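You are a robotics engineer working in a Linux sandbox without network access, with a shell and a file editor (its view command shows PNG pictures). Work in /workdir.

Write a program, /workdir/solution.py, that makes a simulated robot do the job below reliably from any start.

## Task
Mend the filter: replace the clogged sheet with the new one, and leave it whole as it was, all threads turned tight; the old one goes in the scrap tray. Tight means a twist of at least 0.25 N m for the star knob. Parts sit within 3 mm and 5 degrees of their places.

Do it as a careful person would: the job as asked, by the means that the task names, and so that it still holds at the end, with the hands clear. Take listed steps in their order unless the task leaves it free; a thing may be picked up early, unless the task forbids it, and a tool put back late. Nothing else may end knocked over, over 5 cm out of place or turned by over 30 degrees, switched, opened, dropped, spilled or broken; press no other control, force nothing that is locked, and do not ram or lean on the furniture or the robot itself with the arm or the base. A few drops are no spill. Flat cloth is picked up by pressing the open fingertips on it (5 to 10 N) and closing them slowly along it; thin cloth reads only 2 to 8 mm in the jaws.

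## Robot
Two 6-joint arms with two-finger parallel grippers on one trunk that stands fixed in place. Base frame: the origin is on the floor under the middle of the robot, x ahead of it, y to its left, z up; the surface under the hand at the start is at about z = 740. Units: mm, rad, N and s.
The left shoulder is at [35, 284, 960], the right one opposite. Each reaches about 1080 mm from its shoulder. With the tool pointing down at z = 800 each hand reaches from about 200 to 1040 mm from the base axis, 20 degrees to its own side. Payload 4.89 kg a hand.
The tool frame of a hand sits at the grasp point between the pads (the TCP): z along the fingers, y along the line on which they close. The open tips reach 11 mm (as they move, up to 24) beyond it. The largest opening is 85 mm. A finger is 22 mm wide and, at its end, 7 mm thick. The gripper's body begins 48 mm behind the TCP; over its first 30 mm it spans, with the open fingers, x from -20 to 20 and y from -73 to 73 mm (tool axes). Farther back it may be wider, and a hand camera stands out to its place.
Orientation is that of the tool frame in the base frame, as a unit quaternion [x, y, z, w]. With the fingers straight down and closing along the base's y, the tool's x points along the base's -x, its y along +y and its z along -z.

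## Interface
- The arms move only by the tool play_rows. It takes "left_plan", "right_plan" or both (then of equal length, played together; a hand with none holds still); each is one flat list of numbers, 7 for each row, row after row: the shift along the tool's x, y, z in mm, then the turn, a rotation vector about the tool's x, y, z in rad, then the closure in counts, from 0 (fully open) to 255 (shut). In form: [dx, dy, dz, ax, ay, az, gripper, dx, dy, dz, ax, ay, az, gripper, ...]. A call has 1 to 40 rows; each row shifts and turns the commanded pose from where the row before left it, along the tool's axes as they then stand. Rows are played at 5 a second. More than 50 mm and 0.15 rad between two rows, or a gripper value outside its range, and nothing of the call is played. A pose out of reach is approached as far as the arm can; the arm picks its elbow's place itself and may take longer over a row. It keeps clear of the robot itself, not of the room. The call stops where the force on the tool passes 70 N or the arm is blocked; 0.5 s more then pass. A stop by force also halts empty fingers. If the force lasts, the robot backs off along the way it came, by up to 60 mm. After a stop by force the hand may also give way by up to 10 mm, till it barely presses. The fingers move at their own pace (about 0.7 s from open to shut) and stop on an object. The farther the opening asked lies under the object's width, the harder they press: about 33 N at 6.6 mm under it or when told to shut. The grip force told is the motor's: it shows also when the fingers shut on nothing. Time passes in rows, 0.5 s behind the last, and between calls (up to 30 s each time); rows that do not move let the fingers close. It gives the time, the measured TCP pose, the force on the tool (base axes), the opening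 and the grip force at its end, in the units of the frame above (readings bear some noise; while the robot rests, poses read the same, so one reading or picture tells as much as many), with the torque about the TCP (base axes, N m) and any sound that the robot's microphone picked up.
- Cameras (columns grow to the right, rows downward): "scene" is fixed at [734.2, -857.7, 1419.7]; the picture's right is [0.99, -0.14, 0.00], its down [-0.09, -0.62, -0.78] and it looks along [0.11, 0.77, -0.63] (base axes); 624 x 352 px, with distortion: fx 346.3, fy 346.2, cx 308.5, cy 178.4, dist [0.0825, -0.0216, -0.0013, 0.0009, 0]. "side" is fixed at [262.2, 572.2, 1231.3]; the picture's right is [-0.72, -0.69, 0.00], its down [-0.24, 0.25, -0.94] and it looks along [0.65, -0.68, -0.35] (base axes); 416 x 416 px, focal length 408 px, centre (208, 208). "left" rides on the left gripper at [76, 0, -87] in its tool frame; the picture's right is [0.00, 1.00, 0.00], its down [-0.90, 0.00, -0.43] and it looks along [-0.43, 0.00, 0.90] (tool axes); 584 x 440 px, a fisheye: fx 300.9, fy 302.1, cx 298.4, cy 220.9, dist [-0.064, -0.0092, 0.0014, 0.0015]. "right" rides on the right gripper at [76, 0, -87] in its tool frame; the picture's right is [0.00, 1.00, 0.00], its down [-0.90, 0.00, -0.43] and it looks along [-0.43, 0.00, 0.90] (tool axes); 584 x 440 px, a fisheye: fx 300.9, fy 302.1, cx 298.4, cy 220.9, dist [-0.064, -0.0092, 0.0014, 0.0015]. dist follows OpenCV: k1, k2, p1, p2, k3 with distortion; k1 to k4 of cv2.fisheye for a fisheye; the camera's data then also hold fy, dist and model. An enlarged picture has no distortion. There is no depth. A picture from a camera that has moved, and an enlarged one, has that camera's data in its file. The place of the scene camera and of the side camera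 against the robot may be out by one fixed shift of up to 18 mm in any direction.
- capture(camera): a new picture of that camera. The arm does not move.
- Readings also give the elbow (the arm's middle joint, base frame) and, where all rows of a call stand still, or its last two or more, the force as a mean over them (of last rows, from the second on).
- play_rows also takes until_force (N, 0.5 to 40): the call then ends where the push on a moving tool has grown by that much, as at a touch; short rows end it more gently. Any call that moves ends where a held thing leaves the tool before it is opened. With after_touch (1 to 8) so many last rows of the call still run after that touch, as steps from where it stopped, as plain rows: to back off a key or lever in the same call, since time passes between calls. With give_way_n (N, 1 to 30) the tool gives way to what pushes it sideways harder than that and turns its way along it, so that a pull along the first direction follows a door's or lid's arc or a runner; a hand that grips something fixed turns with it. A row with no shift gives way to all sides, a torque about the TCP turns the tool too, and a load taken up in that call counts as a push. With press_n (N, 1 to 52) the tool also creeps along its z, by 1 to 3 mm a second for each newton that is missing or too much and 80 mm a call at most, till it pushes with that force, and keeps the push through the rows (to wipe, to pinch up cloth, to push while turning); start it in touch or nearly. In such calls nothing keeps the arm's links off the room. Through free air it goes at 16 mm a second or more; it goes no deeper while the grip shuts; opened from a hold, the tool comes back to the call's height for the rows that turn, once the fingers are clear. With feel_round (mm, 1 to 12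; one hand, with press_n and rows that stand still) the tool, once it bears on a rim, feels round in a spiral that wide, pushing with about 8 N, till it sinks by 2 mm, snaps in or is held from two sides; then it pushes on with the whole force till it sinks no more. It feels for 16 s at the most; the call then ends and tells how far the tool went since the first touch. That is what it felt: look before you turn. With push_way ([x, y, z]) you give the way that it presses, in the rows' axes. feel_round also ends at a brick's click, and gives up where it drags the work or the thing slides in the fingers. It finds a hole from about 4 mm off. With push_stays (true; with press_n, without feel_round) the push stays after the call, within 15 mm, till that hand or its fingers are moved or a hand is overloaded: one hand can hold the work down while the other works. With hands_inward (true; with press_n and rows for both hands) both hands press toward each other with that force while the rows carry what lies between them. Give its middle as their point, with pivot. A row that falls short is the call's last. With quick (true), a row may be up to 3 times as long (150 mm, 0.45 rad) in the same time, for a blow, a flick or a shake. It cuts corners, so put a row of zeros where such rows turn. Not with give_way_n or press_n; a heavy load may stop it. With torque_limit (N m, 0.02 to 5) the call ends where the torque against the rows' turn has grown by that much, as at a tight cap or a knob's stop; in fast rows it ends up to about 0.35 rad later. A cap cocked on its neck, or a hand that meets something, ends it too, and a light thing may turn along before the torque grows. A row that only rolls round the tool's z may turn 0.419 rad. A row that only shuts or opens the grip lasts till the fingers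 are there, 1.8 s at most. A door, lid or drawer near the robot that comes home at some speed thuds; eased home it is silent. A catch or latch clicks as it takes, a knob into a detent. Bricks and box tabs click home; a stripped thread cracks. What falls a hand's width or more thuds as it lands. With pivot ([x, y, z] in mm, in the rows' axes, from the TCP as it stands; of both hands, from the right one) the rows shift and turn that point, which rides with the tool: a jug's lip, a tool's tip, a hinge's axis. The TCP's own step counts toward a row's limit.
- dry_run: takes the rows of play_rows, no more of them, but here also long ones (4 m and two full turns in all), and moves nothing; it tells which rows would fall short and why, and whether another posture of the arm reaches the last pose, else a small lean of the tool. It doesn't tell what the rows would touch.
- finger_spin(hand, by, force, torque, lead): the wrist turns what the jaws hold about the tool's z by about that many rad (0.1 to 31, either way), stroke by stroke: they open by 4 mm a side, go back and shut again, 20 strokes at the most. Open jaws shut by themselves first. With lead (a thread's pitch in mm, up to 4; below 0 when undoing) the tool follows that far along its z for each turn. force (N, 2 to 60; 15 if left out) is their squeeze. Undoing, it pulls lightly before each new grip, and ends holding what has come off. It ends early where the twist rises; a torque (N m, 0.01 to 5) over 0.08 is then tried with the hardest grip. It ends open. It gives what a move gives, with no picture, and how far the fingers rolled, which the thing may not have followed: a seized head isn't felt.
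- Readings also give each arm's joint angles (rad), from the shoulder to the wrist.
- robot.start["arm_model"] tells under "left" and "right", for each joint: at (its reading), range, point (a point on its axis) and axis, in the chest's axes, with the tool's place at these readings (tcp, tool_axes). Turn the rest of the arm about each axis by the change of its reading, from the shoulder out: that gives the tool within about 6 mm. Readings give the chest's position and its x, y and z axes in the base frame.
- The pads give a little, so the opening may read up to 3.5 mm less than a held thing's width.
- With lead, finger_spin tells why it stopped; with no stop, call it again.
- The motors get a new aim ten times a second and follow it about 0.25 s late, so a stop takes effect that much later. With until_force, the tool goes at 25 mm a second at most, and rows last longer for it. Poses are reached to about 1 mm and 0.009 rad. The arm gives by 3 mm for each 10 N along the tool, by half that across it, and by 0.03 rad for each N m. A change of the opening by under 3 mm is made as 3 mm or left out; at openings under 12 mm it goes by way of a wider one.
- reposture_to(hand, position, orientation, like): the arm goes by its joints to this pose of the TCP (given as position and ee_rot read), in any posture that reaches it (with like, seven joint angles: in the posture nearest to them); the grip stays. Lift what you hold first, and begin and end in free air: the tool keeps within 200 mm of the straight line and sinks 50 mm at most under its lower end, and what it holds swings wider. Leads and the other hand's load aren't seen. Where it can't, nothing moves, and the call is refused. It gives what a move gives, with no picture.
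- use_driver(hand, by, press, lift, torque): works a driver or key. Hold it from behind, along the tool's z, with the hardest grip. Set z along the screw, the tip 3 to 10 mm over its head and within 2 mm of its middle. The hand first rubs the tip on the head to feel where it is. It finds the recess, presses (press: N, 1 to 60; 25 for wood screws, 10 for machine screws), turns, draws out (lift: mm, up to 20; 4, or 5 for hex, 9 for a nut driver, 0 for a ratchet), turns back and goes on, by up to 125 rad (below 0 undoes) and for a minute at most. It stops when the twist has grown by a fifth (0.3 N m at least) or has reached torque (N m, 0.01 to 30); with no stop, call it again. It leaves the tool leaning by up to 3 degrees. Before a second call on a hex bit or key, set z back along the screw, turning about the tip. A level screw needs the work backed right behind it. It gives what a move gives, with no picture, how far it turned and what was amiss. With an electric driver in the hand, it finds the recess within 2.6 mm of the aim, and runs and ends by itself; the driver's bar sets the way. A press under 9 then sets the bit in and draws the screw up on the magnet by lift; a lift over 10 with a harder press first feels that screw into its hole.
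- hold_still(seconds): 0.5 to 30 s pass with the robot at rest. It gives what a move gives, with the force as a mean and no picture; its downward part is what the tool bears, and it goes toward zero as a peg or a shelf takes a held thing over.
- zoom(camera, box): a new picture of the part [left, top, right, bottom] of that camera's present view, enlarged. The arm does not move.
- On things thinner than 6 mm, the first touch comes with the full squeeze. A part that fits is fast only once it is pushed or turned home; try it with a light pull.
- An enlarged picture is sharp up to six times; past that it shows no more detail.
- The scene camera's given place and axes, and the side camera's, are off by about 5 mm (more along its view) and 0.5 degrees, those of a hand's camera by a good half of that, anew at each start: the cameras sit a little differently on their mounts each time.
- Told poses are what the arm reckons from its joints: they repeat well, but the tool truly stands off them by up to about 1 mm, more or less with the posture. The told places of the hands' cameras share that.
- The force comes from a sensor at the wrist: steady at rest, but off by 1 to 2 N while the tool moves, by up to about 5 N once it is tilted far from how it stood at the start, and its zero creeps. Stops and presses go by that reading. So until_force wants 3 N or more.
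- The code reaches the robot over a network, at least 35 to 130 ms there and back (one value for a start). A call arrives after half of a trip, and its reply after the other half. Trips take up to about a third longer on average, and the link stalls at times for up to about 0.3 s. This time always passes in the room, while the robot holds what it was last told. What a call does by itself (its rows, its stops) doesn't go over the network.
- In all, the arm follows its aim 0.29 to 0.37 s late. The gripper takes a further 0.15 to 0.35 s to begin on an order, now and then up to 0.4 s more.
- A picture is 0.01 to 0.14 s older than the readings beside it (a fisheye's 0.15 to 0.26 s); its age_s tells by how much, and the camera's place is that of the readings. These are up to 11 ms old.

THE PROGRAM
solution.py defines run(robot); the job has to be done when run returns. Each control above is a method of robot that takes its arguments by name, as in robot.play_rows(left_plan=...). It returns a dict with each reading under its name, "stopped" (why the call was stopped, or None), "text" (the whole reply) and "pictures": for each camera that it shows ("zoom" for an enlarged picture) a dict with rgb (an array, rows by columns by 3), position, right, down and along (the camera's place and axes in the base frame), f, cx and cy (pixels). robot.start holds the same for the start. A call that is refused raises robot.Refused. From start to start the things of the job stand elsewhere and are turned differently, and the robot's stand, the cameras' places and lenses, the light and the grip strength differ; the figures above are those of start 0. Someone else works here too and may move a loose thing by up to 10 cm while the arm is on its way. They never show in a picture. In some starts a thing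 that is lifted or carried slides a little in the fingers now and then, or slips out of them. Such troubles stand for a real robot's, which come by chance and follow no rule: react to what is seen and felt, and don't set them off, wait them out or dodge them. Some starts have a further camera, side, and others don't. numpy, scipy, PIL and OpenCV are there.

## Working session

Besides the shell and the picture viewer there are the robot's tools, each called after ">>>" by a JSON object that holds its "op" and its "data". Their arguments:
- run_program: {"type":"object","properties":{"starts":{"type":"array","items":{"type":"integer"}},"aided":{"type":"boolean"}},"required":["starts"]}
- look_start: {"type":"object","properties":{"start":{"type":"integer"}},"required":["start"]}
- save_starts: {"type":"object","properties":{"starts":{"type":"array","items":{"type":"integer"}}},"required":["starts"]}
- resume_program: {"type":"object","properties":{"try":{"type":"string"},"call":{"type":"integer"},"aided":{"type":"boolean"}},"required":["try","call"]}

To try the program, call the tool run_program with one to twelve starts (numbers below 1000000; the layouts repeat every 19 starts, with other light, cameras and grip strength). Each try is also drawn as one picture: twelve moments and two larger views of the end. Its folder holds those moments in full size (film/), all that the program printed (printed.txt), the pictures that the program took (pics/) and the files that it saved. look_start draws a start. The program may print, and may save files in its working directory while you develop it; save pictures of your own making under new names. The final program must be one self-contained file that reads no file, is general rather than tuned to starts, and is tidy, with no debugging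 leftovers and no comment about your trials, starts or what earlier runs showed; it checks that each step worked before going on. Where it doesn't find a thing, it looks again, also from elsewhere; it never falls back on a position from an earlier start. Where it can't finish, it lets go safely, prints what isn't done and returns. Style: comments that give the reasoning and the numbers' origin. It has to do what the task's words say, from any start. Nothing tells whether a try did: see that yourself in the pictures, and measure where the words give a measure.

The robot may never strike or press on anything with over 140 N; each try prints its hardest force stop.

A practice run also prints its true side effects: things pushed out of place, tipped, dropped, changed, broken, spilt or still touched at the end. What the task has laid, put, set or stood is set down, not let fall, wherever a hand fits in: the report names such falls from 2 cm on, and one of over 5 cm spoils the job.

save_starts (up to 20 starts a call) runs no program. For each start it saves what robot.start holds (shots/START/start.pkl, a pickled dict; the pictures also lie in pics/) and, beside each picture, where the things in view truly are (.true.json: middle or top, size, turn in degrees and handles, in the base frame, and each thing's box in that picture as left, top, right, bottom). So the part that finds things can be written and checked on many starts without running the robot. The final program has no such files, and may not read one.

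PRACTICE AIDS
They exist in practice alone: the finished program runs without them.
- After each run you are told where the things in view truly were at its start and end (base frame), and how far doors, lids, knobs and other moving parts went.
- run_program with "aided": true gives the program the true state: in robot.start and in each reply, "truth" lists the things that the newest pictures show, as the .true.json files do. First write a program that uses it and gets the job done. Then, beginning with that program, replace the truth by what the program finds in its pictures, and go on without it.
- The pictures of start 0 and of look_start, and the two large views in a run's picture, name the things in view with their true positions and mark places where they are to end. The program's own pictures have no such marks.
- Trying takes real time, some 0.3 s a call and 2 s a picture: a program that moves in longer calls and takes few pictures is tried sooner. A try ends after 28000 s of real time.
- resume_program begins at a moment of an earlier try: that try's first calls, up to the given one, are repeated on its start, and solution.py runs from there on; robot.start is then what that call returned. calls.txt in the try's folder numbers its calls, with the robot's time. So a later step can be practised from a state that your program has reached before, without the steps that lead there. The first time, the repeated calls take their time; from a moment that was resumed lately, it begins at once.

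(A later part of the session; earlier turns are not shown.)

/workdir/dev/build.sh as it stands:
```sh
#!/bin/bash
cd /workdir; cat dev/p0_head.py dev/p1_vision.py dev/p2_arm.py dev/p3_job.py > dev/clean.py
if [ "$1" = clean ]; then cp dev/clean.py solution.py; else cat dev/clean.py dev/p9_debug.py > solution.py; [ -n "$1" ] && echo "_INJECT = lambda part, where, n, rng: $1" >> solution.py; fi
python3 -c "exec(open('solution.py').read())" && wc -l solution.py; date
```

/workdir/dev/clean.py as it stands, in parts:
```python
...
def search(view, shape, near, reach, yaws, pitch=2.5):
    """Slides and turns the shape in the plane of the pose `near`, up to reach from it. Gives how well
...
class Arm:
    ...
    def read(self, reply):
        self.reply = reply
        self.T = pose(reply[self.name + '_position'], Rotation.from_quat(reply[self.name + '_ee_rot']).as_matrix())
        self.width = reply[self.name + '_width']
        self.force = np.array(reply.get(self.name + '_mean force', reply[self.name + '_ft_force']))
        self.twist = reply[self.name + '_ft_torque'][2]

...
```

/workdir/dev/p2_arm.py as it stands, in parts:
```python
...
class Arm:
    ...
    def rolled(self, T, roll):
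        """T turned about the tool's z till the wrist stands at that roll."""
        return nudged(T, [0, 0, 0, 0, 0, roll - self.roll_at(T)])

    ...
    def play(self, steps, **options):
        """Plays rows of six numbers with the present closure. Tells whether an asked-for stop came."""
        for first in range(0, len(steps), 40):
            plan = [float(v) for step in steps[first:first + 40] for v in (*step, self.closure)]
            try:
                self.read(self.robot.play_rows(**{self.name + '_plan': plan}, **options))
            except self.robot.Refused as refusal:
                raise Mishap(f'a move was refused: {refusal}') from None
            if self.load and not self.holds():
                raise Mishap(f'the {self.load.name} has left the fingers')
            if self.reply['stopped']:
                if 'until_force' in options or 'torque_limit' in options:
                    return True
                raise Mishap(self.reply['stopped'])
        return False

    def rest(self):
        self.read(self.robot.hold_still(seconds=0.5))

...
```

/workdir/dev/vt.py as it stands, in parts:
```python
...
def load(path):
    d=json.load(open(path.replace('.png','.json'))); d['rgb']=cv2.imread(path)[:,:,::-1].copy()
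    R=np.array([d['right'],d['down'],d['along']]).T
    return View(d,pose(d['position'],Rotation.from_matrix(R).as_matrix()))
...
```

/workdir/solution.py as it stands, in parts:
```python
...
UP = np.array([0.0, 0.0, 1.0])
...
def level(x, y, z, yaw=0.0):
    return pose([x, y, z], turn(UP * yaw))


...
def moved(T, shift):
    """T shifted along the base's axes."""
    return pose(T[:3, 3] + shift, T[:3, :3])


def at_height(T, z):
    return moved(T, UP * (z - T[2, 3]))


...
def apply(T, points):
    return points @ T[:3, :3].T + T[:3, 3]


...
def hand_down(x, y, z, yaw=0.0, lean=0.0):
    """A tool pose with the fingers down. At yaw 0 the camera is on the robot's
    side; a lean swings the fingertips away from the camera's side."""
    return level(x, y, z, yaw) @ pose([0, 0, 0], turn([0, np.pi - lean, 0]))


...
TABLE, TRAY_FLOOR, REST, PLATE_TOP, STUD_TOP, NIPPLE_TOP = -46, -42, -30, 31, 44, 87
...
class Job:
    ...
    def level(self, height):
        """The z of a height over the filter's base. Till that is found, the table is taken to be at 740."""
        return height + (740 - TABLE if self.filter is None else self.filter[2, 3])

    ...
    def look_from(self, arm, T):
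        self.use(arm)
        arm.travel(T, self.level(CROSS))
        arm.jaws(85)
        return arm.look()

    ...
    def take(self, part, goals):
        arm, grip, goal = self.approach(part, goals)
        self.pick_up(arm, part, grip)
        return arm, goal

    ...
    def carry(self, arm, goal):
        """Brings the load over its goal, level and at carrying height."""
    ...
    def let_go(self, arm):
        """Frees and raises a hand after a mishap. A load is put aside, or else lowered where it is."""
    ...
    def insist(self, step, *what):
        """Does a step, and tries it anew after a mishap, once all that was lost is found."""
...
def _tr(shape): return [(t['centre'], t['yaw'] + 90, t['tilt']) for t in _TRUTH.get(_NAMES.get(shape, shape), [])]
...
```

```bash
cd /workdir; f=runs/026_start121/log.txt; n=$(grep -n "screen has left" $f | head -1 | cut -d: -f1); sed -n "$((n-14)),$((n))p" $f | cut -c1-170 | grep -v "search\|^==" ; echo -----; f=runs/026_start123/log.txt; n=$(grep -n "injected pivot old" $f | head -1 | cut -d: -f1); sed -n "$((n-2)),$((n+190))p" $f | cut -c1-150 | grep -v "search\|^==\|fit\|still\|capture" | head -24; echo -----;  f=runs/026_start120/log.txt; n=$(grep -n "injected pivot old" $f | head -1 | cut -d: -f1); sed -n "$((n-2)),$((n+190))p" $f | cut -c1-150 | grep -v "search\|^==\|fit\|still\|capture" | head -20
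```

```text
    fit screen (679.8 1.9 875.6 y1.2 t0.576) share 0.20 n59  centre [678.75   1.94 877.28] truth [([673.0, 1.0, 788.0], -1.0, 34)]
    fit screen (671.9 0.5 788.9 y-0.8 t0.591) share 0.87 n363  centre [673.02   0.47 790.6 ] truth [([673.0, 1.0, 788.0], -1.0, 34)]
   hold screen [55.82  0.24 66.86] [  0.23  60.02 314.11]
          ~ hop screen [([672.0, 1.0, 895.0], -1.0, 34)]
  #490 824s l 22r [   0.95   -0.13 -107.79    0.      0.      0.  ] g174 until_f=18 > [614.8, 1.7, 963.1] q -2.704 F [-0.1, 0.3, -1.2] M 0.0 w 29.9 17.6  
  #491 825s l still > [614.8, 1.7, 963.0] q -2.704 F [-0.14, 0.28, -1.19] M 0.0 w 29.9 17.6  
  #492 capture left
    fit screen (670.9 0.7 896.4 y-0.8 t0.596) share 0.95 n365  centre [672.06   0.67 898.02] truth [([672.0, 1.0, 895.0], -1.0, 34)]
   hold screen [55.6   0.24 67.09] [ -0.02  60.46 314.02]
          ~ hop screen [([720.0, 5.0, 772.0], 0.0, 22)]
  #493 827s l 6r [131.52   0.35 125.17   0.     0.6   -0.01] g174 > [775.3, -0.0, 875.4] q -2.77 F [-0.3, -0.5, -0.2] M 0.07 w 24.5 0.0 STOP in row 6 (left hand): the hel
!! carry Mishap('the screen has left the fingers')
-----
          ~ clogged sheet [([805.0, 51.0, 852.0], 0.0, 19)]
  #310 537s r 3r [-5.38  0.29  2.91  0.    0.32 -0.  ] g174 > [738.0, 50.6, 896.2] q 0.443 F [-0.1, -0.4, -1.0] M 0.01 w 30.1 17.6  
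** injected pivot old sheet -0.3289962448052624
   hold old sheet [-66.84   0.19  45.4 ] [ 0.72 32.89 -0.01]
          ~ clogged sheet [([805.0, 51.0, 878.0], 0.0, 19)]
  #313 540s r 6r [ -0.04  -0.08 -25.53   0.     0.     0.  ] g174 until_f=18 > [738.2, 50.6, 922.5] q 0.443 F [0.2, -0.5, -0.8] M -0.01 w 30.1 17.9  
   hold old sheet [-66.96   0.15  45.38] [ 0.73 32.89  0.1 ]
          ~ clogged sheet [([832.0, -273.0, 850.0], 0.0, 0)]
  #316 544s r 10r [  -8.34 -323.08   52.     -0.01   -0.33    0.  ] g174 > [754.6, -273.2, 870.7] q 0.017 F [2.0, 1.0, -1.2] M -0.04 w 30.1 17.7  
          ~ clogged sheet [([832.0, -272.0, 850.0], 0.0, 0)]
          ~ clogged sheet [([825.0, -278.0, 851.0], 0.0, 0)]
  #319 546s r 1r [ 6.83 -6.13 -2.85  0.    0.    0.  ] g174 > [746.9, -277.9, 870.8] q 0.01 F [2.3, 0.7, -0.8] M -0.04 w 30.1 17.3  
   hold old sheet [-67.06   0.19  45.63] [ 0.65 32.96  0.05]
  #322 548s r 1r [-0.25 -0.95 -0.31  0.    0.    0.  ] g174 > [747.6, -278.9, 870.7] q 0.009 F [2.2, 0.6, -0.9] M -0.02 w 30.1 17.2  
          ~ clogged sheet [([825.0, -279.0, 754.0], 0.0, 0)]
  #323 553s r 20r [31.57 -0.96 92.28  0.    0.    0.  ] g174 until_f=5.0 > [747.4, -279.3, 774.4] q 0.009 F [2.1, 0.4, -0.9] M 0.0 w 30.1 17.2  
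          ~ clogged sheet [([825.0, -279.0, 749.0], 0.0, 0)]
  #324 555s r 15r [ 9.71 -0.3  28.38  0.    0.    0.  ] g174 until_f=4 > [747.2, -279.3, 769.7] q 0.009 F [2.1, 0.6, 1.4] M -0.01 w 30.1 17.4 STOP in 
          ~ clogged sheet [([825.0, -279.0, 746.0], 0.0, 0)]
  #326 557s r 1r [0. 0. 0. 0. 0. 0.] g124 > [747.3, -279.2, 769.8] q 0.017 F [2.19, 0.56, 0.04] M -0.02 w 43.2 0.1  
  #327 558s r 3r [ -4.79   0.08 -14.21   0.     0.     0.  ] g124 until_f=8 > [747.2, -279.2, 784.3] q 0.017 F [1.9, 0.8, -1.0] M -0.06 w 43.2 0.1  
  #328 559s r 1r [-14.38   0.24 -42.64   0.     0.     0.  ] g124 > [746.2, -279.3, 829.9] q 0.017 F [1.9, 0.7, -0.6] M -0.04 w 43.2 0.1  
  #329 560s r 2r [-29.02   0.48 -86.03   0.     0.     0.  ] g124 > [746.4, -279.3, 920.1] q 0.017 F [1.9, 0.9, -0.7] M -0.04 w 43.2 0.1  
  #330 562s r 3r [-76.9    1.1   16.45   0.     0.33  -0.01] g124 > [825.1, -277.9, 920.8] q 0.009 F [-0.7, -0.8, -0.4] M 0.0 w 43.2 0.1  
-----
          ~ clogged sheet [([804.0, 101.0, 850.0], 0.0, 21)]
  #294 541s r 3r [-6.25  0.36  2.96 -0.    0.36  0.  ] g174 > [739.1, 100.4, 897.3] q 0.49 F [-0.8, 0.2, 0.0] M 0.01 w 30.1 17.8  
** injected pivot old sheet -0.36073475850709213
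          ~ clogged sheet [([805.0, 101.0, 850.0], 0.0, 21)]
   hold old sheet [-65.59  -0.1   48.47] [ 0.27 36.23  0.67]
          ~ clogged sheet [([804.0, 101.0, 881.0], 0.0, 21)]
  #297 545s r 7r [  0.02   0.11 -30.49   0.     0.     0.  ] g174 until_f=18 > [739.1, 100.2, 928.5] q 0.49 F [-0.7, -0.4, 0.0] M 0.0 w 30.1 17.6  
   hold old sheet [-65.09  -0.15  48.13] [ 0.25 36.43  0.93]
          ~ clogged sheet [([831.0, -221.0, 852.0], 0.0, 0)]
  #300 549s r 10r [  -3.81 -322.25   56.55    0.     -0.37   -0.  ] g174 > [753.0, -221.8, 873.2] q 0.089 F [-1.9, 0.2, 0.3] M 0.0 w 30.1 17.7  
!! scrap Mishap('the old sheet does not go into the tray')
!! reserve_spot Trouble('there is no room to put the old sheet down')
!! put_aside Trouble('there is no room to put the old sheet down')
          ~ clogged sheet [([832.0, -221.0, 749.0], 0.0, 0)]
  #303 557s r 24r [ 41.1    0.52 108.69   0.     0.     0.  ] g174 until_f=4 > [753.6, -221.8, 769.6] q 0.089 F [-1.1, 0.1, 1.7] M 0.01 w 30.1 17.6 ST
          ~ clogged sheet [([831.0, -221.0, 746.0], 0.0, 0)]
  #304 558s r 1r [0. 0. 0. 0. 0. 0.] g124 > [753.6, -221.8, 769.6] q 0.089 F [-1.44, -0.07, 1.36] M 0.0 w 43.2 0.1  
  #305 560s r 3r [ -5.31  -0.09 -14.03   0.     0.     0.  ] g124 until_f=8 > [753.5, -221.7, 785.1] q 0.089 F [-1.6, -0.4, 0.7] M 0.01 w 43.2 0.0  
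  #306 560s r 1r [-15.93  -0.26 -42.09   0.     0.     0.  ] g124 > [753.5, -222.0, 829.7] q 0.089 F [-1.7, 0.1, 0.6] M 0.01 w 43.2 0.1  
  #307 564s r 14r [-23.43  -0.38 -61.91   0.     0.     0.  ] g124 until_f=10 > [753.4, -221.9, 895.6] q 0.089 F [-1.7, -0.6, 0.8] M 0.04 w 43.2 0.1  
```

```bash
cd /workdir/dev; ./build.sh clean; grep -n -i "truth\|debug\|start [0-9]\|open(\|pickle\|trial" ../solution.py | head; cp ../solution.py clean_v1.py
```

```text
1324 solution.py
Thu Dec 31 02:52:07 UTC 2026
918:                self.lower_and_open(arm)
930:                self.lower_and_open(arm)
1250:    def lower_and_open(self, arm):
1265:                self.lower_and_open(arm)
```

>>> {"op": "run_program", "data": {"starts": [2001,2002,2003,2004,2005,2006,2007,2008,2009,2010,2011,2012]}}

```text
start 2001: the program ran to its end; ended at 1175 s after 687 calls; force stops 0; side effects: none; picture: runs/027_start2001/film.png
truly, at the start (base frame, mm): new sheet middle [863.0, 316.0, 758.0], turned -107.0 degrees; hop screen middle [810.0, 100.0, 806.0], turned -90.0 degrees; filter frame middle [810.0, 100.0, 797.0], turned -90.0 degrees; pressure plate middle [810.0, 100.0, 840.0], turned -90.0 degrees; star knob middle [810.0, 168.0, 833.0], turned -90.0 degrees; star knob middle [810.0, 32.0, 833.0], turned -90.0 degrees; clogged sheet middle [810.0, 100.0, 788.0], turned -90.0 degrees; scrap tray top [830.0, -220.0, 744.0], turned -90.0 degrees; scrap tray middle [830.0, -220.0, 755.0], turned -90.0 degrees
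truly, at the end (base frame, mm): new sheet middle [810.0, 101.0, 788.0], turned -90.0 degrees; hop screen middle [810.0, 99.0, 806.0], turned -90.0 degrees; filter frame middle [810.0, 99.0, 797.0], turned -90.0 degrees; pressure plate middle [810.0, 99.0, 840.0], turned -90.0 degrees; star knob middle [810.0, 168.0, 833.0], turned -47.0 degrees; star knob middle [810.0, 32.0, 833.0], turned -13.0 degrees; clogged sheet middle [829.0, -221.0, 746.0], turned -90.0 degrees; scrap tray top [830.0, -220.0, 744.0], turned -90.0 degrees; sheet rest middle [767.0, 345.0, 748.0], turned -107.0 degrees
Done: the new sheet is in, both knobs are tight, and the old sheet lies in the tray.

start 2002: the program ran to its end; ended at 513 s after 279 calls; force stops 0; side effects: none; picture: runs/027_start2002/film.png
truly, at the start (base frame, mm): new sheet middle [933.0, 219.0, 758.0], turned -107.0 degrees; hop screen middle [860.0, 0.0, 806.0], turned -90.0 degrees; filter frame middle [860.0, 0.0, 797.0], turned -90.0 degrees; pressure plate middle [860.0, 0.0, 840.0], turned -90.0 degrees; star knob middle [860.0, 68.0, 833.0], turned -90.0 degrees; star knob middle [860.0, -68.0, 833.0], turned -90.0 degrees; clogged sheet middle [860.0, 0.0, 788.0], turned -90.0 degrees; scrap tray top [880.0, -320.0, 744.0], turned -90.0 degrees; scrap tray middle [880.0, -320.0, 755.0], turned -90.0 degrees
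truly, at the end (base frame, mm): new sheet middle [933.0, 219.0, 758.0], turned -107.0 degrees; hop screen middle [687.0, -1.0, 742.0], turned -90.0 degrees; filter frame middle [860.0, 0.0, 797.0], turned -90.0 degrees; pressure plate middle [684.0, -193.0, 772.0], turned -90.0 degrees; star knob middle [684.0, 168.0, 756.0], turned 20.0 degrees; star knob middle [801.0, -508.0, 756.0], turned -47.0 degrees; clogged sheet middle [860.0, 0.0, 788.0], turned -90.0 degrees; scrap tray top [880.0, -320.0, 744.0], turned -90.0 degrees
Mishap: the frame has left the fingers
Stopped, as the frame is out of reach. Not done: take off the frame; lay the old sheet in the tray; put on the new sheet; put on the frame; put on the screen; put on the plate; screw on the right knob; screw on the left knob; check the right knob; check the left knob; check the tray

start 2003: the program ran to its end; ended at 1183 s after 703 calls; force stops 0; side effects: none; picture: runs/027_start2003/film.png
truly, at the start (base frame, mm): new sheet middle [921.0, 315.0, 758.0], turned -72.0 degrees; hop screen middle [860.0, 50.0, 806.0], turned -90.0 degrees; filter frame middle [860.0, 50.0, 797.0], turned -90.0 degrees; pressure plate middle [860.0, 50.0, 840.0], turned -90.0 degrees; star knob middle [860.0, 118.0, 833.0], turned -90.0 degrees; star knob middle [860.0, -18.0, 833.0], turned -90.0 degrees; clogged sheet middle [860.0, 50.0, 788.0], turned -90.0 degrees; scrap tray top [880.0, -270.0, 744.0], turned -90.0 degrees; scrap tray middle [880.0, -270.0, 755.0], turned -90.0 degrees; sheet rest middle [826.0, 284.0, 748.0], turned -72.0 degrees
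truly, at the end (base frame, mm): new sheet middle [860.0, 50.0, 788.0], turned -90.0 degrees; hop screen middle [860.0, 50.0, 806.0], turned -90.0 degrees; filter frame middle [860.0, 51.0, 797.0], turned -90.0 degrees; pressure plate middle [860.0, 50.0, 840.0], turned -90.0 degrees; star knob middle [860.0, 118.0, 833.0], turned -43.0 degrees; star knob middle [860.0, -18.0, 833.0], turned -39.0 degrees; clogged sheet middle [880.0, -269.0, 746.0], turned -91.0 degrees; scrap tray top [880.0, -270.0, 744.0], turned -90.0 degrees
Done: the new sheet is in, both knobs are tight, and the old sheet lies in the tray.

start 2004: the program ran to its end; ended at 1167 s after 692 calls; force stops 0; side effects: none; picture: runs/027_start2004/film.png
truly, at the start (base frame, mm): new sheet middle [850.0, 251.0, 758.0], turned -97.0 degrees; hop screen middle [810.0, 50.0, 806.0], turned -90.0 degrees; filter frame middle [810.0, 50.0, 797.0], turned -90.0 degrees; pressure plate middle [810.0, 50.0, 840.0], turned -90.0 degrees; star knob middle [810.0, 118.0, 833.0], turned -90.0 degrees; star knob middle [810.0, -18.0, 833.0], turned -90.0 degrees; clogged sheet middle [810.0, 50.0, 788.0], turned -90.0 degrees; scrap tray top [830.0, -270.0, 744.0], turned -90.0 degrees; sheet rest middle [750.0, 262.0, 748.0], turned -97.0 degrees
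truly, at the end (base frame, mm): new sheet middle [810.0, 50.0, 788.0], turned -90.0 degrees; hop screen middle [810.0, 49.0, 806.0], turned -90.0 degrees; filter frame middle [809.0, 50.0, 797.0], turned -90.0 degrees; pressure plate middle [810.0, 51.0, 840.0], turned -90.0 degrees; star knob middle [810.0, 118.0, 833.0], turned 11.0 degrees; star knob middle [810.0, -18.0, 833.0], turned -33.0 degrees; clogged sheet middle [830.0, -271.0, 746.0], turned -90.0 degrees; scrap tray top [830.0, -270.0, 744.0], turned -90.0 degrees; sheet rest middle [750.0, 262.0, 748.0], turned -97.0 degrees
Done: the new sheet is in, both knobs are tight, and the old sheet lies in the tray.

start 2005: the program ran to its end; ended at 1224 s after 696 calls; force stops 0; side effects: none; picture: runs/027_start2005/film.png
truly, at the start (base frame, mm): new sheet middle [893.0, 153.0, 758.0], turned -80.0 degrees; hop screen middle [860.0, -50.0, 806.0], turned -90.0 degrees; filter frame middle [860.0, -50.0, 797.0], turned -90.0 degrees; pressure plate middle [860.0, -50.0, 840.0], turned -90.0 degrees; star knob middle [860.0, 18.0, 833.0], turned -90.0 degrees; star knob middle [860.0, -118.0, 833.0], turned -90.0 degrees; clogged sheet middle [860.0, -50.0, 788.0], turned -90.0 degrees; scrap tray top [880.0, -370.0, 744.0], turned -90.0 degrees
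truly, at the end (base frame, mm): new sheet middle [860.0, -51.0, 788.0], turned -90.0 degrees; hop screen middle [860.0, -50.0, 806.0], turned -90.0 degrees; filter frame middle [860.0, -49.0, 797.0], turned -90.0 degrees; pressure plate middle [860.0, -51.0, 840.0], turned -90.0 degrees; star knob middle [860.0, 18.0, 833.0], turned 5.0 degrees; star knob middle [860.0, -118.0, 833.0], turned -55.0 degrees; clogged sheet middle [879.0, -370.0, 746.0], turned -90.0 degrees; scrap tray top [880.0, -370.0, 744.0], turned -90.0 degrees
Done: the new sheet is in, both knobs are tight, and the old sheet lies in the tray.

start 2006: the program ran to its end; ended at 410 s after 216 calls; force stops 0; side effects: filter knob on the floor; picture: runs/027_start2006/film.png
truly, at the start (base frame, mm): new sheet middle [974.0, 242.0, 758.0], turned -98.0 degrees; hop screen middle [810.0, 0.0, 806.0], turned -90.0 degrees; filter frame middle [810.0, 0.0, 797.0], turned -90.0 degrees; pressure plate middle [810.0, 0.0, 840.0], turned -90.0 degrees; star knob middle [810.0, 68.0, 833.0], turned -90.0 degrees; star knob middle [810.0, -68.0, 833.0], turned -90.0 degrees; clogged sheet middle [810.0, 0.0, 788.0], turned -90.0 degrees; scrap tray top [830.0, -320.0, 744.0], turned -90.0 degrees; sheet rest middle [875.0, 256.0, 748.0], turned -98.0 degrees
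truly, at the end (base frame, mm): new sheet middle [974.0, 242.0, 758.0], turned -98.0 degrees; hop screen middle [810.0, 0.0, 806.0], turned -90.0 degrees; filter frame middle [810.0, 0.0, 797.0], turned -90.0 degrees; pressure plate middle [810.0, 0.0, 840.0], turned -90.0 degrees; star knob middle [810.0, 68.0, 833.0], turned -90.0 degrees; star knob middle [786.0, -311.0, 17.0], turned 176.0 degrees; clogged sheet middle [810.0, 0.0, 788.0], turned -90.0 degrees; scrap tray top [830.0, -320.0, 744.0], turned -90.0 degrees
Mishap: the right knob has left the fingers
Mishap: the right knob has left the fingers
Stopped, as the right knob was not found. Not done: take off the right knob; take off the left knob; take off the plate; take off the screen; take off the frame; lay the old sheet in the tray; put on the new sheet; put on the frame; put on the screen; put on the plate; screw on the right knob; screw on the left knob; check the right knob; check the left knob; check the tray

start 2007: the program ran to its end; ended at 1190 s after 698 calls; force stops 0; side effects: none; picture: runs/027_start2007/film.png
truly, at the start (base frame, mm): new sheet middle [863.0, 242.0, 758.0], turned -88.0 degrees; hop screen middle [810.0, 0.0, 806.0], turned -90.0 degrees; filter frame middle [810.0, 0.0, 797.0], turned -90.0 degrees; pressure plate middle [810.0, 0.0, 840.0], turned -90.0 degrees; star knob middle [810.0, 68.0, 833.0], turned -90.0 degrees; star knob middle [810.0, -68.0, 833.0], turned -90.0 degrees; clogged sheet middle [810.0, 0.0, 788.0], turned -90.0 degrees; scrap tray top [830.0, -320.0, 744.0], turned -90.0 degrees; sheet rest middle [763.0, 239.0, 748.0], turned -88.0 degrees
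truly, at the end (base frame, mm): new sheet middle [810.0, 0.0, 788.0], turned -90.0 degrees; hop screen middle [809.0, 0.0, 806.0], turned -90.0 degrees; filter frame middle [810.0, 0.0, 797.0], turned -90.0 degrees; pressure plate middle [810.0, 0.0, 840.0], turned -90.0 degrees; star knob middle [810.0, 68.0, 833.0], turned 5.0 degrees; star knob middle [810.0, -68.0, 833.0], turned -31.0 degrees; clogged sheet middle [829.0, -319.0, 746.0], turned -90.0 degrees; scrap tray top [830.0, -320.0, 744.0], turned -90.0 degrees
Done: the new sheet is in, both knobs are tight, and the old sheet lies in the tray.

start 2008: the program ran to its end; ended at 1552 s after 884 calls; force stops 0; side effects: none; picture: runs/027_start2008/film.png
truly, at the start (base frame, mm): new sheet middle [894.0, 141.0, 758.0], turned -108.0 degrees; hop screen middle [860.0, -100.0, 806.0], turned -90.0 degrees; filter frame middle [860.0, -100.0, 797.0], turned -90.0 degrees; pressure plate middle [860.0, -100.0, 840.0], turned -90.0 degrees; star knob middle [860.0, -32.0, 833.0], turned -90.0 degrees; star knob middle [860.0, -168.0, 833.0], turned -90.0 degrees; clogged sheet middle [860.0, -100.0, 788.0], turned -90.0 degrees; scrap tray top [880.0, -420.0, 744.0], turned -90.0 degrees; scrap tray middle [880.0, -420.0, 755.0], turned -90.0 degrees
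truly, at the end (base frame, mm): new sheet middle [860.0, -100.0, 788.0], turned -90.0 degrees; hop screen middle [860.0, -101.0, 806.0], turned -90.0 degrees; filter frame middle [860.0, -100.0, 797.0], turned -90.0 degrees; pressure plate middle [860.0, -100.0, 840.0], turned -90.0 degrees; star knob middle [860.0, -32.0, 833.0], turned 171.0 degrees; star knob middle [860.0, -168.0, 833.0], turned -46.0 degrees; clogged sheet middle [881.0, -420.0, 746.0], turned -90.0 degrees; scrap tray top [880.0, -420.0, 744.0], turned -90.0 degrees
Mishap: the left knob has left the fingers
Mishap: nothing is felt where a thing was seen
Mishap: the left knob is not where it was left
Mishap: the left knob has left the fingers
Mishap: the frame has left the fingers
Done: the new sheet is in, both knobs are tight, and the old sheet lies in the tray.

start 2009: the program ran to its end; ended at 1231 s after 739 calls; force stops 0; side effects: none; picture: runs/027_start2009/film.png
truly, at the start (base frame, mm): new sheet middle [894.0, 277.0, 758.0], turned -105.0 degrees; hop screen middle [810.0, 0.0, 806.0], turned -90.0 degrees; filter frame middle [810.0, 0.0, 797.0], turned -90.0 degrees; pressure plate middle [810.0, 0.0, 840.0], turned -90.0 degrees; star knob middle [810.0, 68.0, 833.0], turned -90.0 degrees; star knob middle [810.0, -68.0, 833.0], turned -90.0 degrees; clogged sheet middle [810.0, 0.0, 788.0], turned -90.0 degrees; scrap tray top [830.0, -320.0, 744.0], turned -90.0 degrees; sheet rest middle [798.0, 302.0, 748.0], turned -105.0 degrees
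truly, at the end (base frame, mm): new sheet middle [809.0, 0.0, 788.0], turned -90.0 degrees; hop screen middle [810.0, -1.0, 806.0], turned -90.0 degrees; filter frame middle [809.0, 0.0, 797.0], turned -90.0 degrees; pressure plate middle [810.0, 0.0, 840.0], turned -90.0 degrees; star knob middle [810.0, 68.0, 833.0], turned -11.0 degrees; star knob middle [810.0, -68.0, 833.0], turned -38.0 degrees; clogged sheet middle [831.0, -320.0, 746.0], turned -90.0 degrees; scrap tray top [830.0, -320.0, 744.0], turned -90.0 degrees
Mishap: the screen hangs askew in the fingers
Done: the new sheet is in, both knobs are tight, and the old sheet lies in the tray.

start 2010: the program ran to its end; ended at 1275 s after 711 calls; force stops 0; side effects: none; picture: runs/027_start2010/film.png
truly, at the start (base frame, mm): new sheet middle [876.0, 276.0, 758.0], turned -105.0 degrees; hop screen middle [810.0, 0.0, 806.0], turned -90.0 degrees; filter frame middle [810.0, 0.0, 797.0], turned -90.0 degrees; pressure plate middle [810.0, 0.0, 840.0], turned -90.0 degrees; star knob middle [810.0, 68.0, 833.0], turned -90.0 degrees; star knob middle [810.0, -68.0, 833.0], turned -90.0 degrees; clogged sheet middle [810.0, 0.0, 788.0], turned -90.0 degrees; scrap tray top [830.0, -320.0, 744.0], turned -90.0 degrees; scrap tray middle [830.0, -320.0, 755.0], turned -90.0 degrees
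truly, at the end (base frame, mm): new sheet middle [810.0, -1.0, 788.0], turned -90.0 degrees; hop screen middle [810.0, 0.0, 806.0], turned -90.0 degrees; filter frame middle [810.0, 0.0, 797.0], turned -90.0 degrees; pressure plate middle [810.0, 1.0, 840.0], turned -90.0 degrees; star knob middle [810.0, 68.0, 833.0], turned 5.0 degrees; star knob middle [810.0, -68.0, 833.0], turned -37.0 degrees; clogged sheet middle [832.0, -319.0, 746.0], turned -90.0 degrees; scrap tray top [830.0, -320.0, 744.0], turned -90.0 degrees
Done: the new sheet is in, both knobs are tight, and the old sheet lies in the tray.

start 2011: the program ran to its end; ended at 1218 s after 701 calls; force stops 0; side effects: none; picture: runs/027_start2011/film.png
truly, at the start (base frame, mm): new sheet middle [882.0, 235.0, 758.0], turned -83.0 degrees; hop screen middle [810.0, -50.0, 806.0], turned -90.0 degrees; filter frame middle [810.0, -50.0, 797.0], turned -90.0 degrees; pressure plate middle [810.0, -50.0, 840.0], turned -90.0 degrees; star knob middle [810.0, 18.0, 833.0], turned -90.0 degrees; star knob middle [810.0, -118.0, 833.0], turned -90.0 degrees; clogged sheet middle [810.0, -50.0, 788.0], turned -90.0 degrees; scrap tray top [830.0, -370.0, 744.0], turned -90.0 degrees; sheet rest middle [783.0, 222.0, 748.0], turned -83.0 degrees
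truly, at the end (base frame, mm): new sheet middle [809.0, -49.0, 788.0], turned -90.0 degrees; hop screen middle [810.0, -49.0, 806.0], turned -90.0 degrees; filter frame middle [810.0, -50.0, 797.0], turned -90.0 degrees; pressure plate middle [810.0, -49.0, 840.0], turned -90.0 degrees; star knob middle [810.0, 18.0, 833.0], turned 3.0 degrees; star knob middle [810.0, -118.0, 833.0], turned -42.0 degrees; clogged sheet middle [830.0, -371.0, 746.0], turned -91.0 degrees; scrap tray top [830.0, -370.0, 744.0], turned -90.0 degrees
Done: the new sheet is in, both knobs are tight, and the old sheet lies in the tray.

start 2012: the program ran to its end; ended at 1221 s after 719 calls; force stops 0; side effects: none; picture: runs/027_start2012/film.png
truly, at the start (base frame, mm): new sheet middle [879.0, 169.0, 758.0], turned -74.0 degrees; hop screen middle [860.0, -50.0, 806.0], turned -90.0 degrees; filter frame middle [860.0, -50.0, 797.0], turned -90.0 degrees; pressure plate middle [860.0, -50.0, 840.0], turned -90.0 degrees; star knob middle [860.0, 18.0, 833.0], turned -90.0 degrees; star knob middle [860.0, -118.0, 833.0], turned -90.0 degrees; clogged sheet middle [860.0, -50.0, 788.0], turned -90.0 degrees; scrap tray top [880.0, -370.0, 744.0], turned -90.0 degrees; sheet rest middle [783.0, 142.0, 748.0], turned -74.0 degrees
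truly, at the end (base frame, mm): new sheet middle [861.0, -51.0, 788.0], turned -90.0 degrees; hop screen middle [860.0, -50.0, 806.0], turned -90.0 degrees; filter frame middle [860.0, -50.0, 797.0], turned -90.0 degrees; pressure plate middle [860.0, -50.0, 840.0], turned -90.0 degrees; star knob middle [860.0, 18.0, 833.0], turned 4.0 degrees; star knob middle [860.0, -118.0, 833.0], turned -43.0 degrees; clogged sheet middle [881.0, -370.0, 746.0], turned -90.0 degrees; scrap tray top [880.0, -370.0, 744.0], turned -90.0 degrees
Mishap: the fingers met something over the frame
Done: the new sheet is in, both knobs are tight, and the old sheet lies in the tray.
```

View /workdir/runs/027_start2006/film.png

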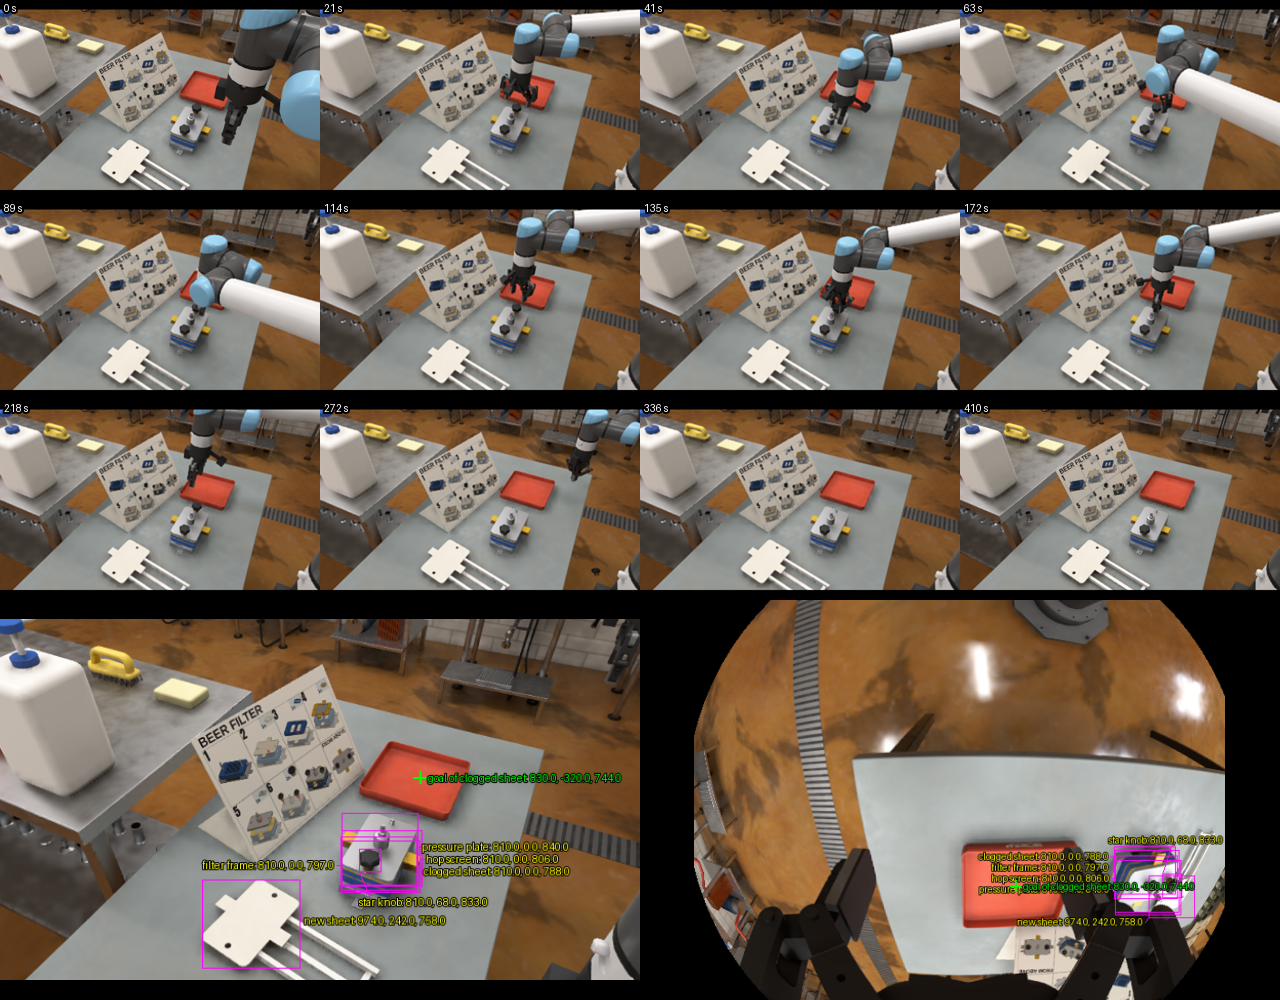

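```bash
cd /workdir; tail -22 runs/027_start2002/calls.txt | cut -c1-200; ls runs/027_start2002/pics | tail -8; echo; sed -n '95,175p' runs/027_start2006/calls.txt | cut -c1-130 | head -5; ls runs/027_start2006/pics | grep png | tr '\n' ' '
```

```text
258 474.2 s hold_still
259 474.4 s capture
260 476.0 s play_rows
261 477.8 s play_rows
262 478.9 s play_rows
263 482.0 s play_rows
264 483.2 s hold_still
265 484.7 s play_rows
266 485.9 s hold_still
267 488.8 s play_rows
268 490.4 s play_rows
269 492.2 s play_rows
270 493.2 s play_rows
271 494.5 s play_rows
272 498.1 s play_rows
273 499.2 s play_rows
274 502.7 s play_rows
275 504.9 s play_rows
276 506.1 s hold_still
277 506.2 s capture
278 509.9 s play_rows
279 513.2 s play_rows
283_left.json
283_left.png
286_left.json
286_left.png
302_right.json
302_right.png
321_left.json
321_left.png

95 152.5 s play_rows
96 155.8 s play_rows
97 157.9 s play_rows
98 161.3 s play_rows
99 162.5 s play_rows
000_left.png 000_right.png 000_scene.png 000_side.png 007_right.png 011_right.png 015_right.png 020_right.png 024_right.png 029_right.png 048_left.png 052_left.png 057_left.png 061_left.png 066_left.png 085_right.png 158_right.png 161_right.png 170_right.png 199_right.png 202_right.png 206_right.png 209_right.png 212_right.png 217_right.png 223_left.png 229_right.png 236_left.png 241_right.png 246_left.png 250_right.png 255_left.png 
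```

```bash
cd /workdir/dev; ./build.sh
```

```text
1409 solution.py
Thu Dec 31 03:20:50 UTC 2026
```

>>> {"op": "run_program", "data": {"starts": [2002,2006,2012], "aided": true}}

```text
start 2002: the program ran to its end; ended at 1256 s after 702 calls; force stops 0; side effects: none; picture: runs/028_start2002/film.png
truly, at the start (base frame, mm): new sheet middle [933.0, 219.0, 758.0], turned -107.0 degrees; hop screen middle [860.0, 0.0, 806.0], turned -90.0 degrees; filter frame middle [860.0, 0.0, 797.0], turned -90.0 degrees; pressure plate middle [860.0, 0.0, 840.0], turned -90.0 degrees; star knob middle [860.0, 68.0, 833.0], turned -90.0 degrees; star knob middle [860.0, -68.0, 833.0], turned -90.0 degrees; clogged sheet middle [860.0, 0.0, 788.0], turned -90.0 degrees; scrap tray top [880.0, -320.0, 744.0], turned -90.0 degrees; scrap tray middle [880.0, -320.0, 755.0], turned -90.0 degrees
truly, at the end (base frame, mm): new sheet middle [859.0, 0.0, 788.0], turned -90.0 degrees; hop screen middle [861.0, 0.0, 806.0], turned -90.0 degrees; filter frame middle [859.0, 0.0, 797.0], turned -90.0 degrees; pressure plate middle [861.0, 0.0, 840.0], turned -90.0 degrees; star knob middle [860.0, 68.0, 833.0], turned 11.0 degrees; star knob middle [860.0, -68.0, 833.0], turned -36.0 degrees; clogged sheet middle [880.0, -320.0, 746.0], turned -90.0 degrees; scrap tray top [880.0, -320.0, 744.0], turned -90.0 degrees
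Done: the new sheet is in, both knobs are tight, and the old sheet lies in the tray.

start 2006: the program ran to its end; ended at 543 s after 271 calls; force stops 0; side effects: filter knob on the floor; picture: runs/028_start2006/film.png
truly, at the start (base frame, mm): new sheet middle [974.0, 242.0, 758.0], turned -98.0 degrees; hop screen middle [810.0, 0.0, 806.0], turned -90.0 degrees; filter frame middle [810.0, 0.0, 797.0], turned -90.0 degrees; pressure plate middle [810.0, 0.0, 840.0], turned -90.0 degrees; star knob middle [810.0, 68.0, 833.0], turned -90.0 degrees; star knob middle [810.0, -68.0, 833.0], turned -90.0 degrees; clogged sheet middle [810.0, 0.0, 788.0], turned -90.0 degrees; scrap tray top [830.0, -320.0, 744.0], turned -90.0 degrees; sheet rest middle [875.0, 256.0, 748.0], turned -98.0 degrees
truly, at the end (base frame, mm): new sheet middle [974.0, 242.0, 758.0], turned -98.0 degrees; hop screen middle [810.0, 0.0, 806.0], turned -90.0 degrees; filter frame middle [810.0, 0.0, 797.0], turned -90.0 degrees; pressure plate middle [810.0, 0.0, 840.0], turned -90.0 degrees; star knob middle [1582.0, 1200.0, 20.0], turned -83.0 degrees; star knob middle [635.0, -339.0, 756.0], turned -29.0 degrees; clogged sheet middle [810.0, 0.0, 788.0], turned -90.0 degrees; scrap tray top [830.0, -320.0, 744.0], turned -90.0 degrees
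Mishap: the left knob has left the fingers
Stopped, as the left knob was not found. Not done: take off the left knob; take off the plate; take off the screen; take off the frame; lay the old sheet in the tray; put on the new sheet; put on the frame; put on the screen; put on the plate; screw on the right knob; screw on the left knob; check the right knob; check the left knob; check the tray

start 2012: the program ran to its end; ended at 1246 s after 727 calls; force stops 0; side effects: none; picture: runs/028_start2012/film.png
truly, at the start (base frame, mm): new sheet middle [879.0, 169.0, 758.0], turned -74.0 degrees; hop screen middle [860.0, -50.0, 806.0], turned -90.0 degrees; filter frame middle [860.0, -50.0, 797.0], turned -90.0 degrees; pressure plate middle [860.0, -50.0, 840.0], turned -90.0 degrees; star knob middle [860.0, 18.0, 833.0], turned -90.0 degrees; star knob middle [860.0, -118.0, 833.0], turned -90.0 degrees; clogged sheet middle [860.0, -50.0, 788.0], turned -90.0 degrees; scrap tray top [880.0, -370.0, 744.0], turned -90.0 degrees; sheet rest middle [783.0, 142.0, 748.0], turned -74.0 degrees
truly, at the end (base frame, mm): new sheet middle [860.0, -51.0, 788.0], turned -90.0 degrees; hop screen middle [860.0, -50.0, 806.0], turned -90.0 degrees; filter frame middle [859.0, -50.0, 797.0], turned -90.0 degrees; pressure plate middle [859.0, -51.0, 840.0], turned -90.0 degrees; star knob middle [860.0, 18.0, 833.0], turned 5.0 degrees; star knob middle [860.0, -118.0, 833.0], turned -167.0 degrees; clogged sheet middle [880.0, -371.0, 746.0], turned -90.0 degrees; scrap tray top [880.0, -370.0, 744.0], turned -90.0 degrees
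Mishap: stopped in row 2 (right hand): it sank and bears again, or is held from two sides; the commanded pose is now the measured one
Done: the new sheet is in, both knobs are tight, and the old sheet lies in the tray.
```

```bash
cd /workdir; cat > /tmp/k.py <<'E'
import glob,re
for f in sorted(glob.glob('runs/02[4568]_*/log.txt')+glob.glob('runs/01[67]_*/log.txt')):
    L=open(f).read().split('\n'); fl=[l for l in L if l.startswith('   filter (')][-1]; fx,fy=map(float,re.findall(r'\(([-\d.]+) ([-\d.]+)',fl)[0])
    for i,l in enumerate(L):
        if re.match(r"!! (carry|lift|set_down|regrip|pick_up) Mishap\('the \w+ knob has left",l) and not L[i-1].startswith('!!'):
            calls=[x for x in L[max(0,i-14):i] if x.startswith('  #') and '>' in x][-2:]
            P=[[float(v) for v in re.search(r'> \[([^\]]*)\]',c).group(1).split(',')] for c in calls]
            side='left' in l.split("'")[1].split('knob')[0]
            t=[x for x in L[i:i+60] if 'truth' in x and 'knob' in x]
            tt=re.search(r'truth (.*)',t[0]).group(1) if t else ''
            try: tt=eval(tt); tt=tt[0 if side else -1]; tt='(%d %d %d) tilt %d'%(tt[0][0]-fx,tt[0][1]-fy,tt[0][2],tt[2])
            except Exception: pass
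            print(f[5:-8],l.split()[1],'L' if side else 'R','from',[round(a) for a in (P[0][0]-fx,P[0][1]-fy,P[0][2])],'stop',[round(a) for a in (P[1][0]-fx,P[1][1]-fy,P[1][2])],re.search(r'\d+r',calls[-1]).group(0),re.findall(r'row \d+',calls[-1]),'->',tt)
E
python3 /tmp/k.py; grep -n "out of reach" -B8 runs/027_start2002/printed.txt | head -5; python3 - <<'E'
import json
for n in (302,321):
    d=json.load(open(f'/workdir/runs/027_start2002/pics/{n}_{"right" if n==302 else "left"}.json')); print(n,d['position'])
E
```

```text
017_start16 carry L from [0, 68, 880] stop [-170, 160, 879] 6r ['row 6'] -> (-138 37 756) tilt 180
024_start106 carry R from [0, -67, 886] stop [-175, -341, 885] 10r ['row 10'] -> (-177 -343 756) tilt 0
024_start107 carry L from [-188, 145, 886] stop [-188, 144, 887] 11r [] -> (-220 203 757) tilt 60
024_start108 carry L from [0, 68, 887] stop [-141, 150, 885] 6r ['row 5'] -> (-163 95 760) tilt 90
025_start106 carry R from [0, -67, 886] stop [-177, -339, 887] 10r ['row 10'] -> (-159 -197 767) tilt 130
025_start113 lift R from [-59, -509, 776] stop [-59, -509, 809] 23r ['row 7'] -> (-56 -509 756) tilt 0
028_start2006 carry L from [0, 68, 886] stop [-110, 240, 886] 10r ['row 7'] -> (772 1199 20) tilt 90
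1-Mishap: the frame has left the fingers
2:Stopped, as the frame is out of reach. Not done: take off the frame; lay the old sheet in the tray; put on the new sheet; put on the frame; put on the screen; put on the plate; screw on the right knob; screw on the left knob; check the right knob; check the left knob; check the tray
302 [794.4, -14.6, 975.8]
321 [764.5, 20.2, 1078.3]
```

```bash
cd /workdir/dev; python3 - <<'E'
s=open('p2_arm.py').read()
a="if 'until_force' in options or 'torque_limit' in options:"
assert a in s
s=s.replace(a,"if options.keys() & {'until_force', 'torque_limit', 'feel_round'}:")
open('p2_arm.py','w').write(s)
E
cat > t_fall.py <<'E'
# ---- test harness: how a knob lands from different heights and speeds
def _drop_test(job, knob):
    for h, v in [(46, 10)] * 3 + [(110, 10)] * 3 + [(46, 35)] * 2 + [(110, 35)] * 2:
        def go():
            arm, _ = job.take(knob, [knob.spot])
            a = _RNG.uniform(-.5, .5); way = np.array([np.sin(a), knob.side * np.cos(a), 0])
            goal = moved(at_height(job.screen.spot, job.level(TABLE + h)), -way * 60 + [15, 0, 0])
            goal = arm.rolled(goal @ inv(arm.hold), _RNG.uniform(-1, 1)) @ arm.hold
            job.carry(arm, goal); arm.go(goal @ inv(arm.hold))
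            way = arm.T[:3, :3].T @ way; n = 2 if v > 20 else 4
            arm.read(arm.robot.play_rows(**{arm.name + '_plan': [float(x) for i in range(n + 4) for x in (*(way * v), 0, 0, 0, 100 if i >= n - 1 else 255)]}))
            arm.rest(); arm.rest()
            try: arm.play([np.zeros(6)])
            except Mishap: pass
            job.let_go(arm)
            job.look_from(arm, hand_down(*job.screen.spot[:2, 3], 1000))
            t = _tr('knob'); t = t[knob.side < 0] if len(t) > 1 else t[0]
            print(h, v, 'tilt', t[2], 'dist', int(norm(np.array(t[0]) - apply(job.screen.spot, UP * 16))), end='; ')
        job.insist(go)
_plan = Job.plan
def _p(job):
    knob = job.knobs[1]
    return _plan(job)[:4] + [('off', job.take_off, knob), ('test', lambda: _drop_test(job, knob))]
Job.plan = _p
E
./build.sh; cat t_fall.py >> ../solution.py
```

```text
1409 solution.py
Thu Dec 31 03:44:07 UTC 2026
```

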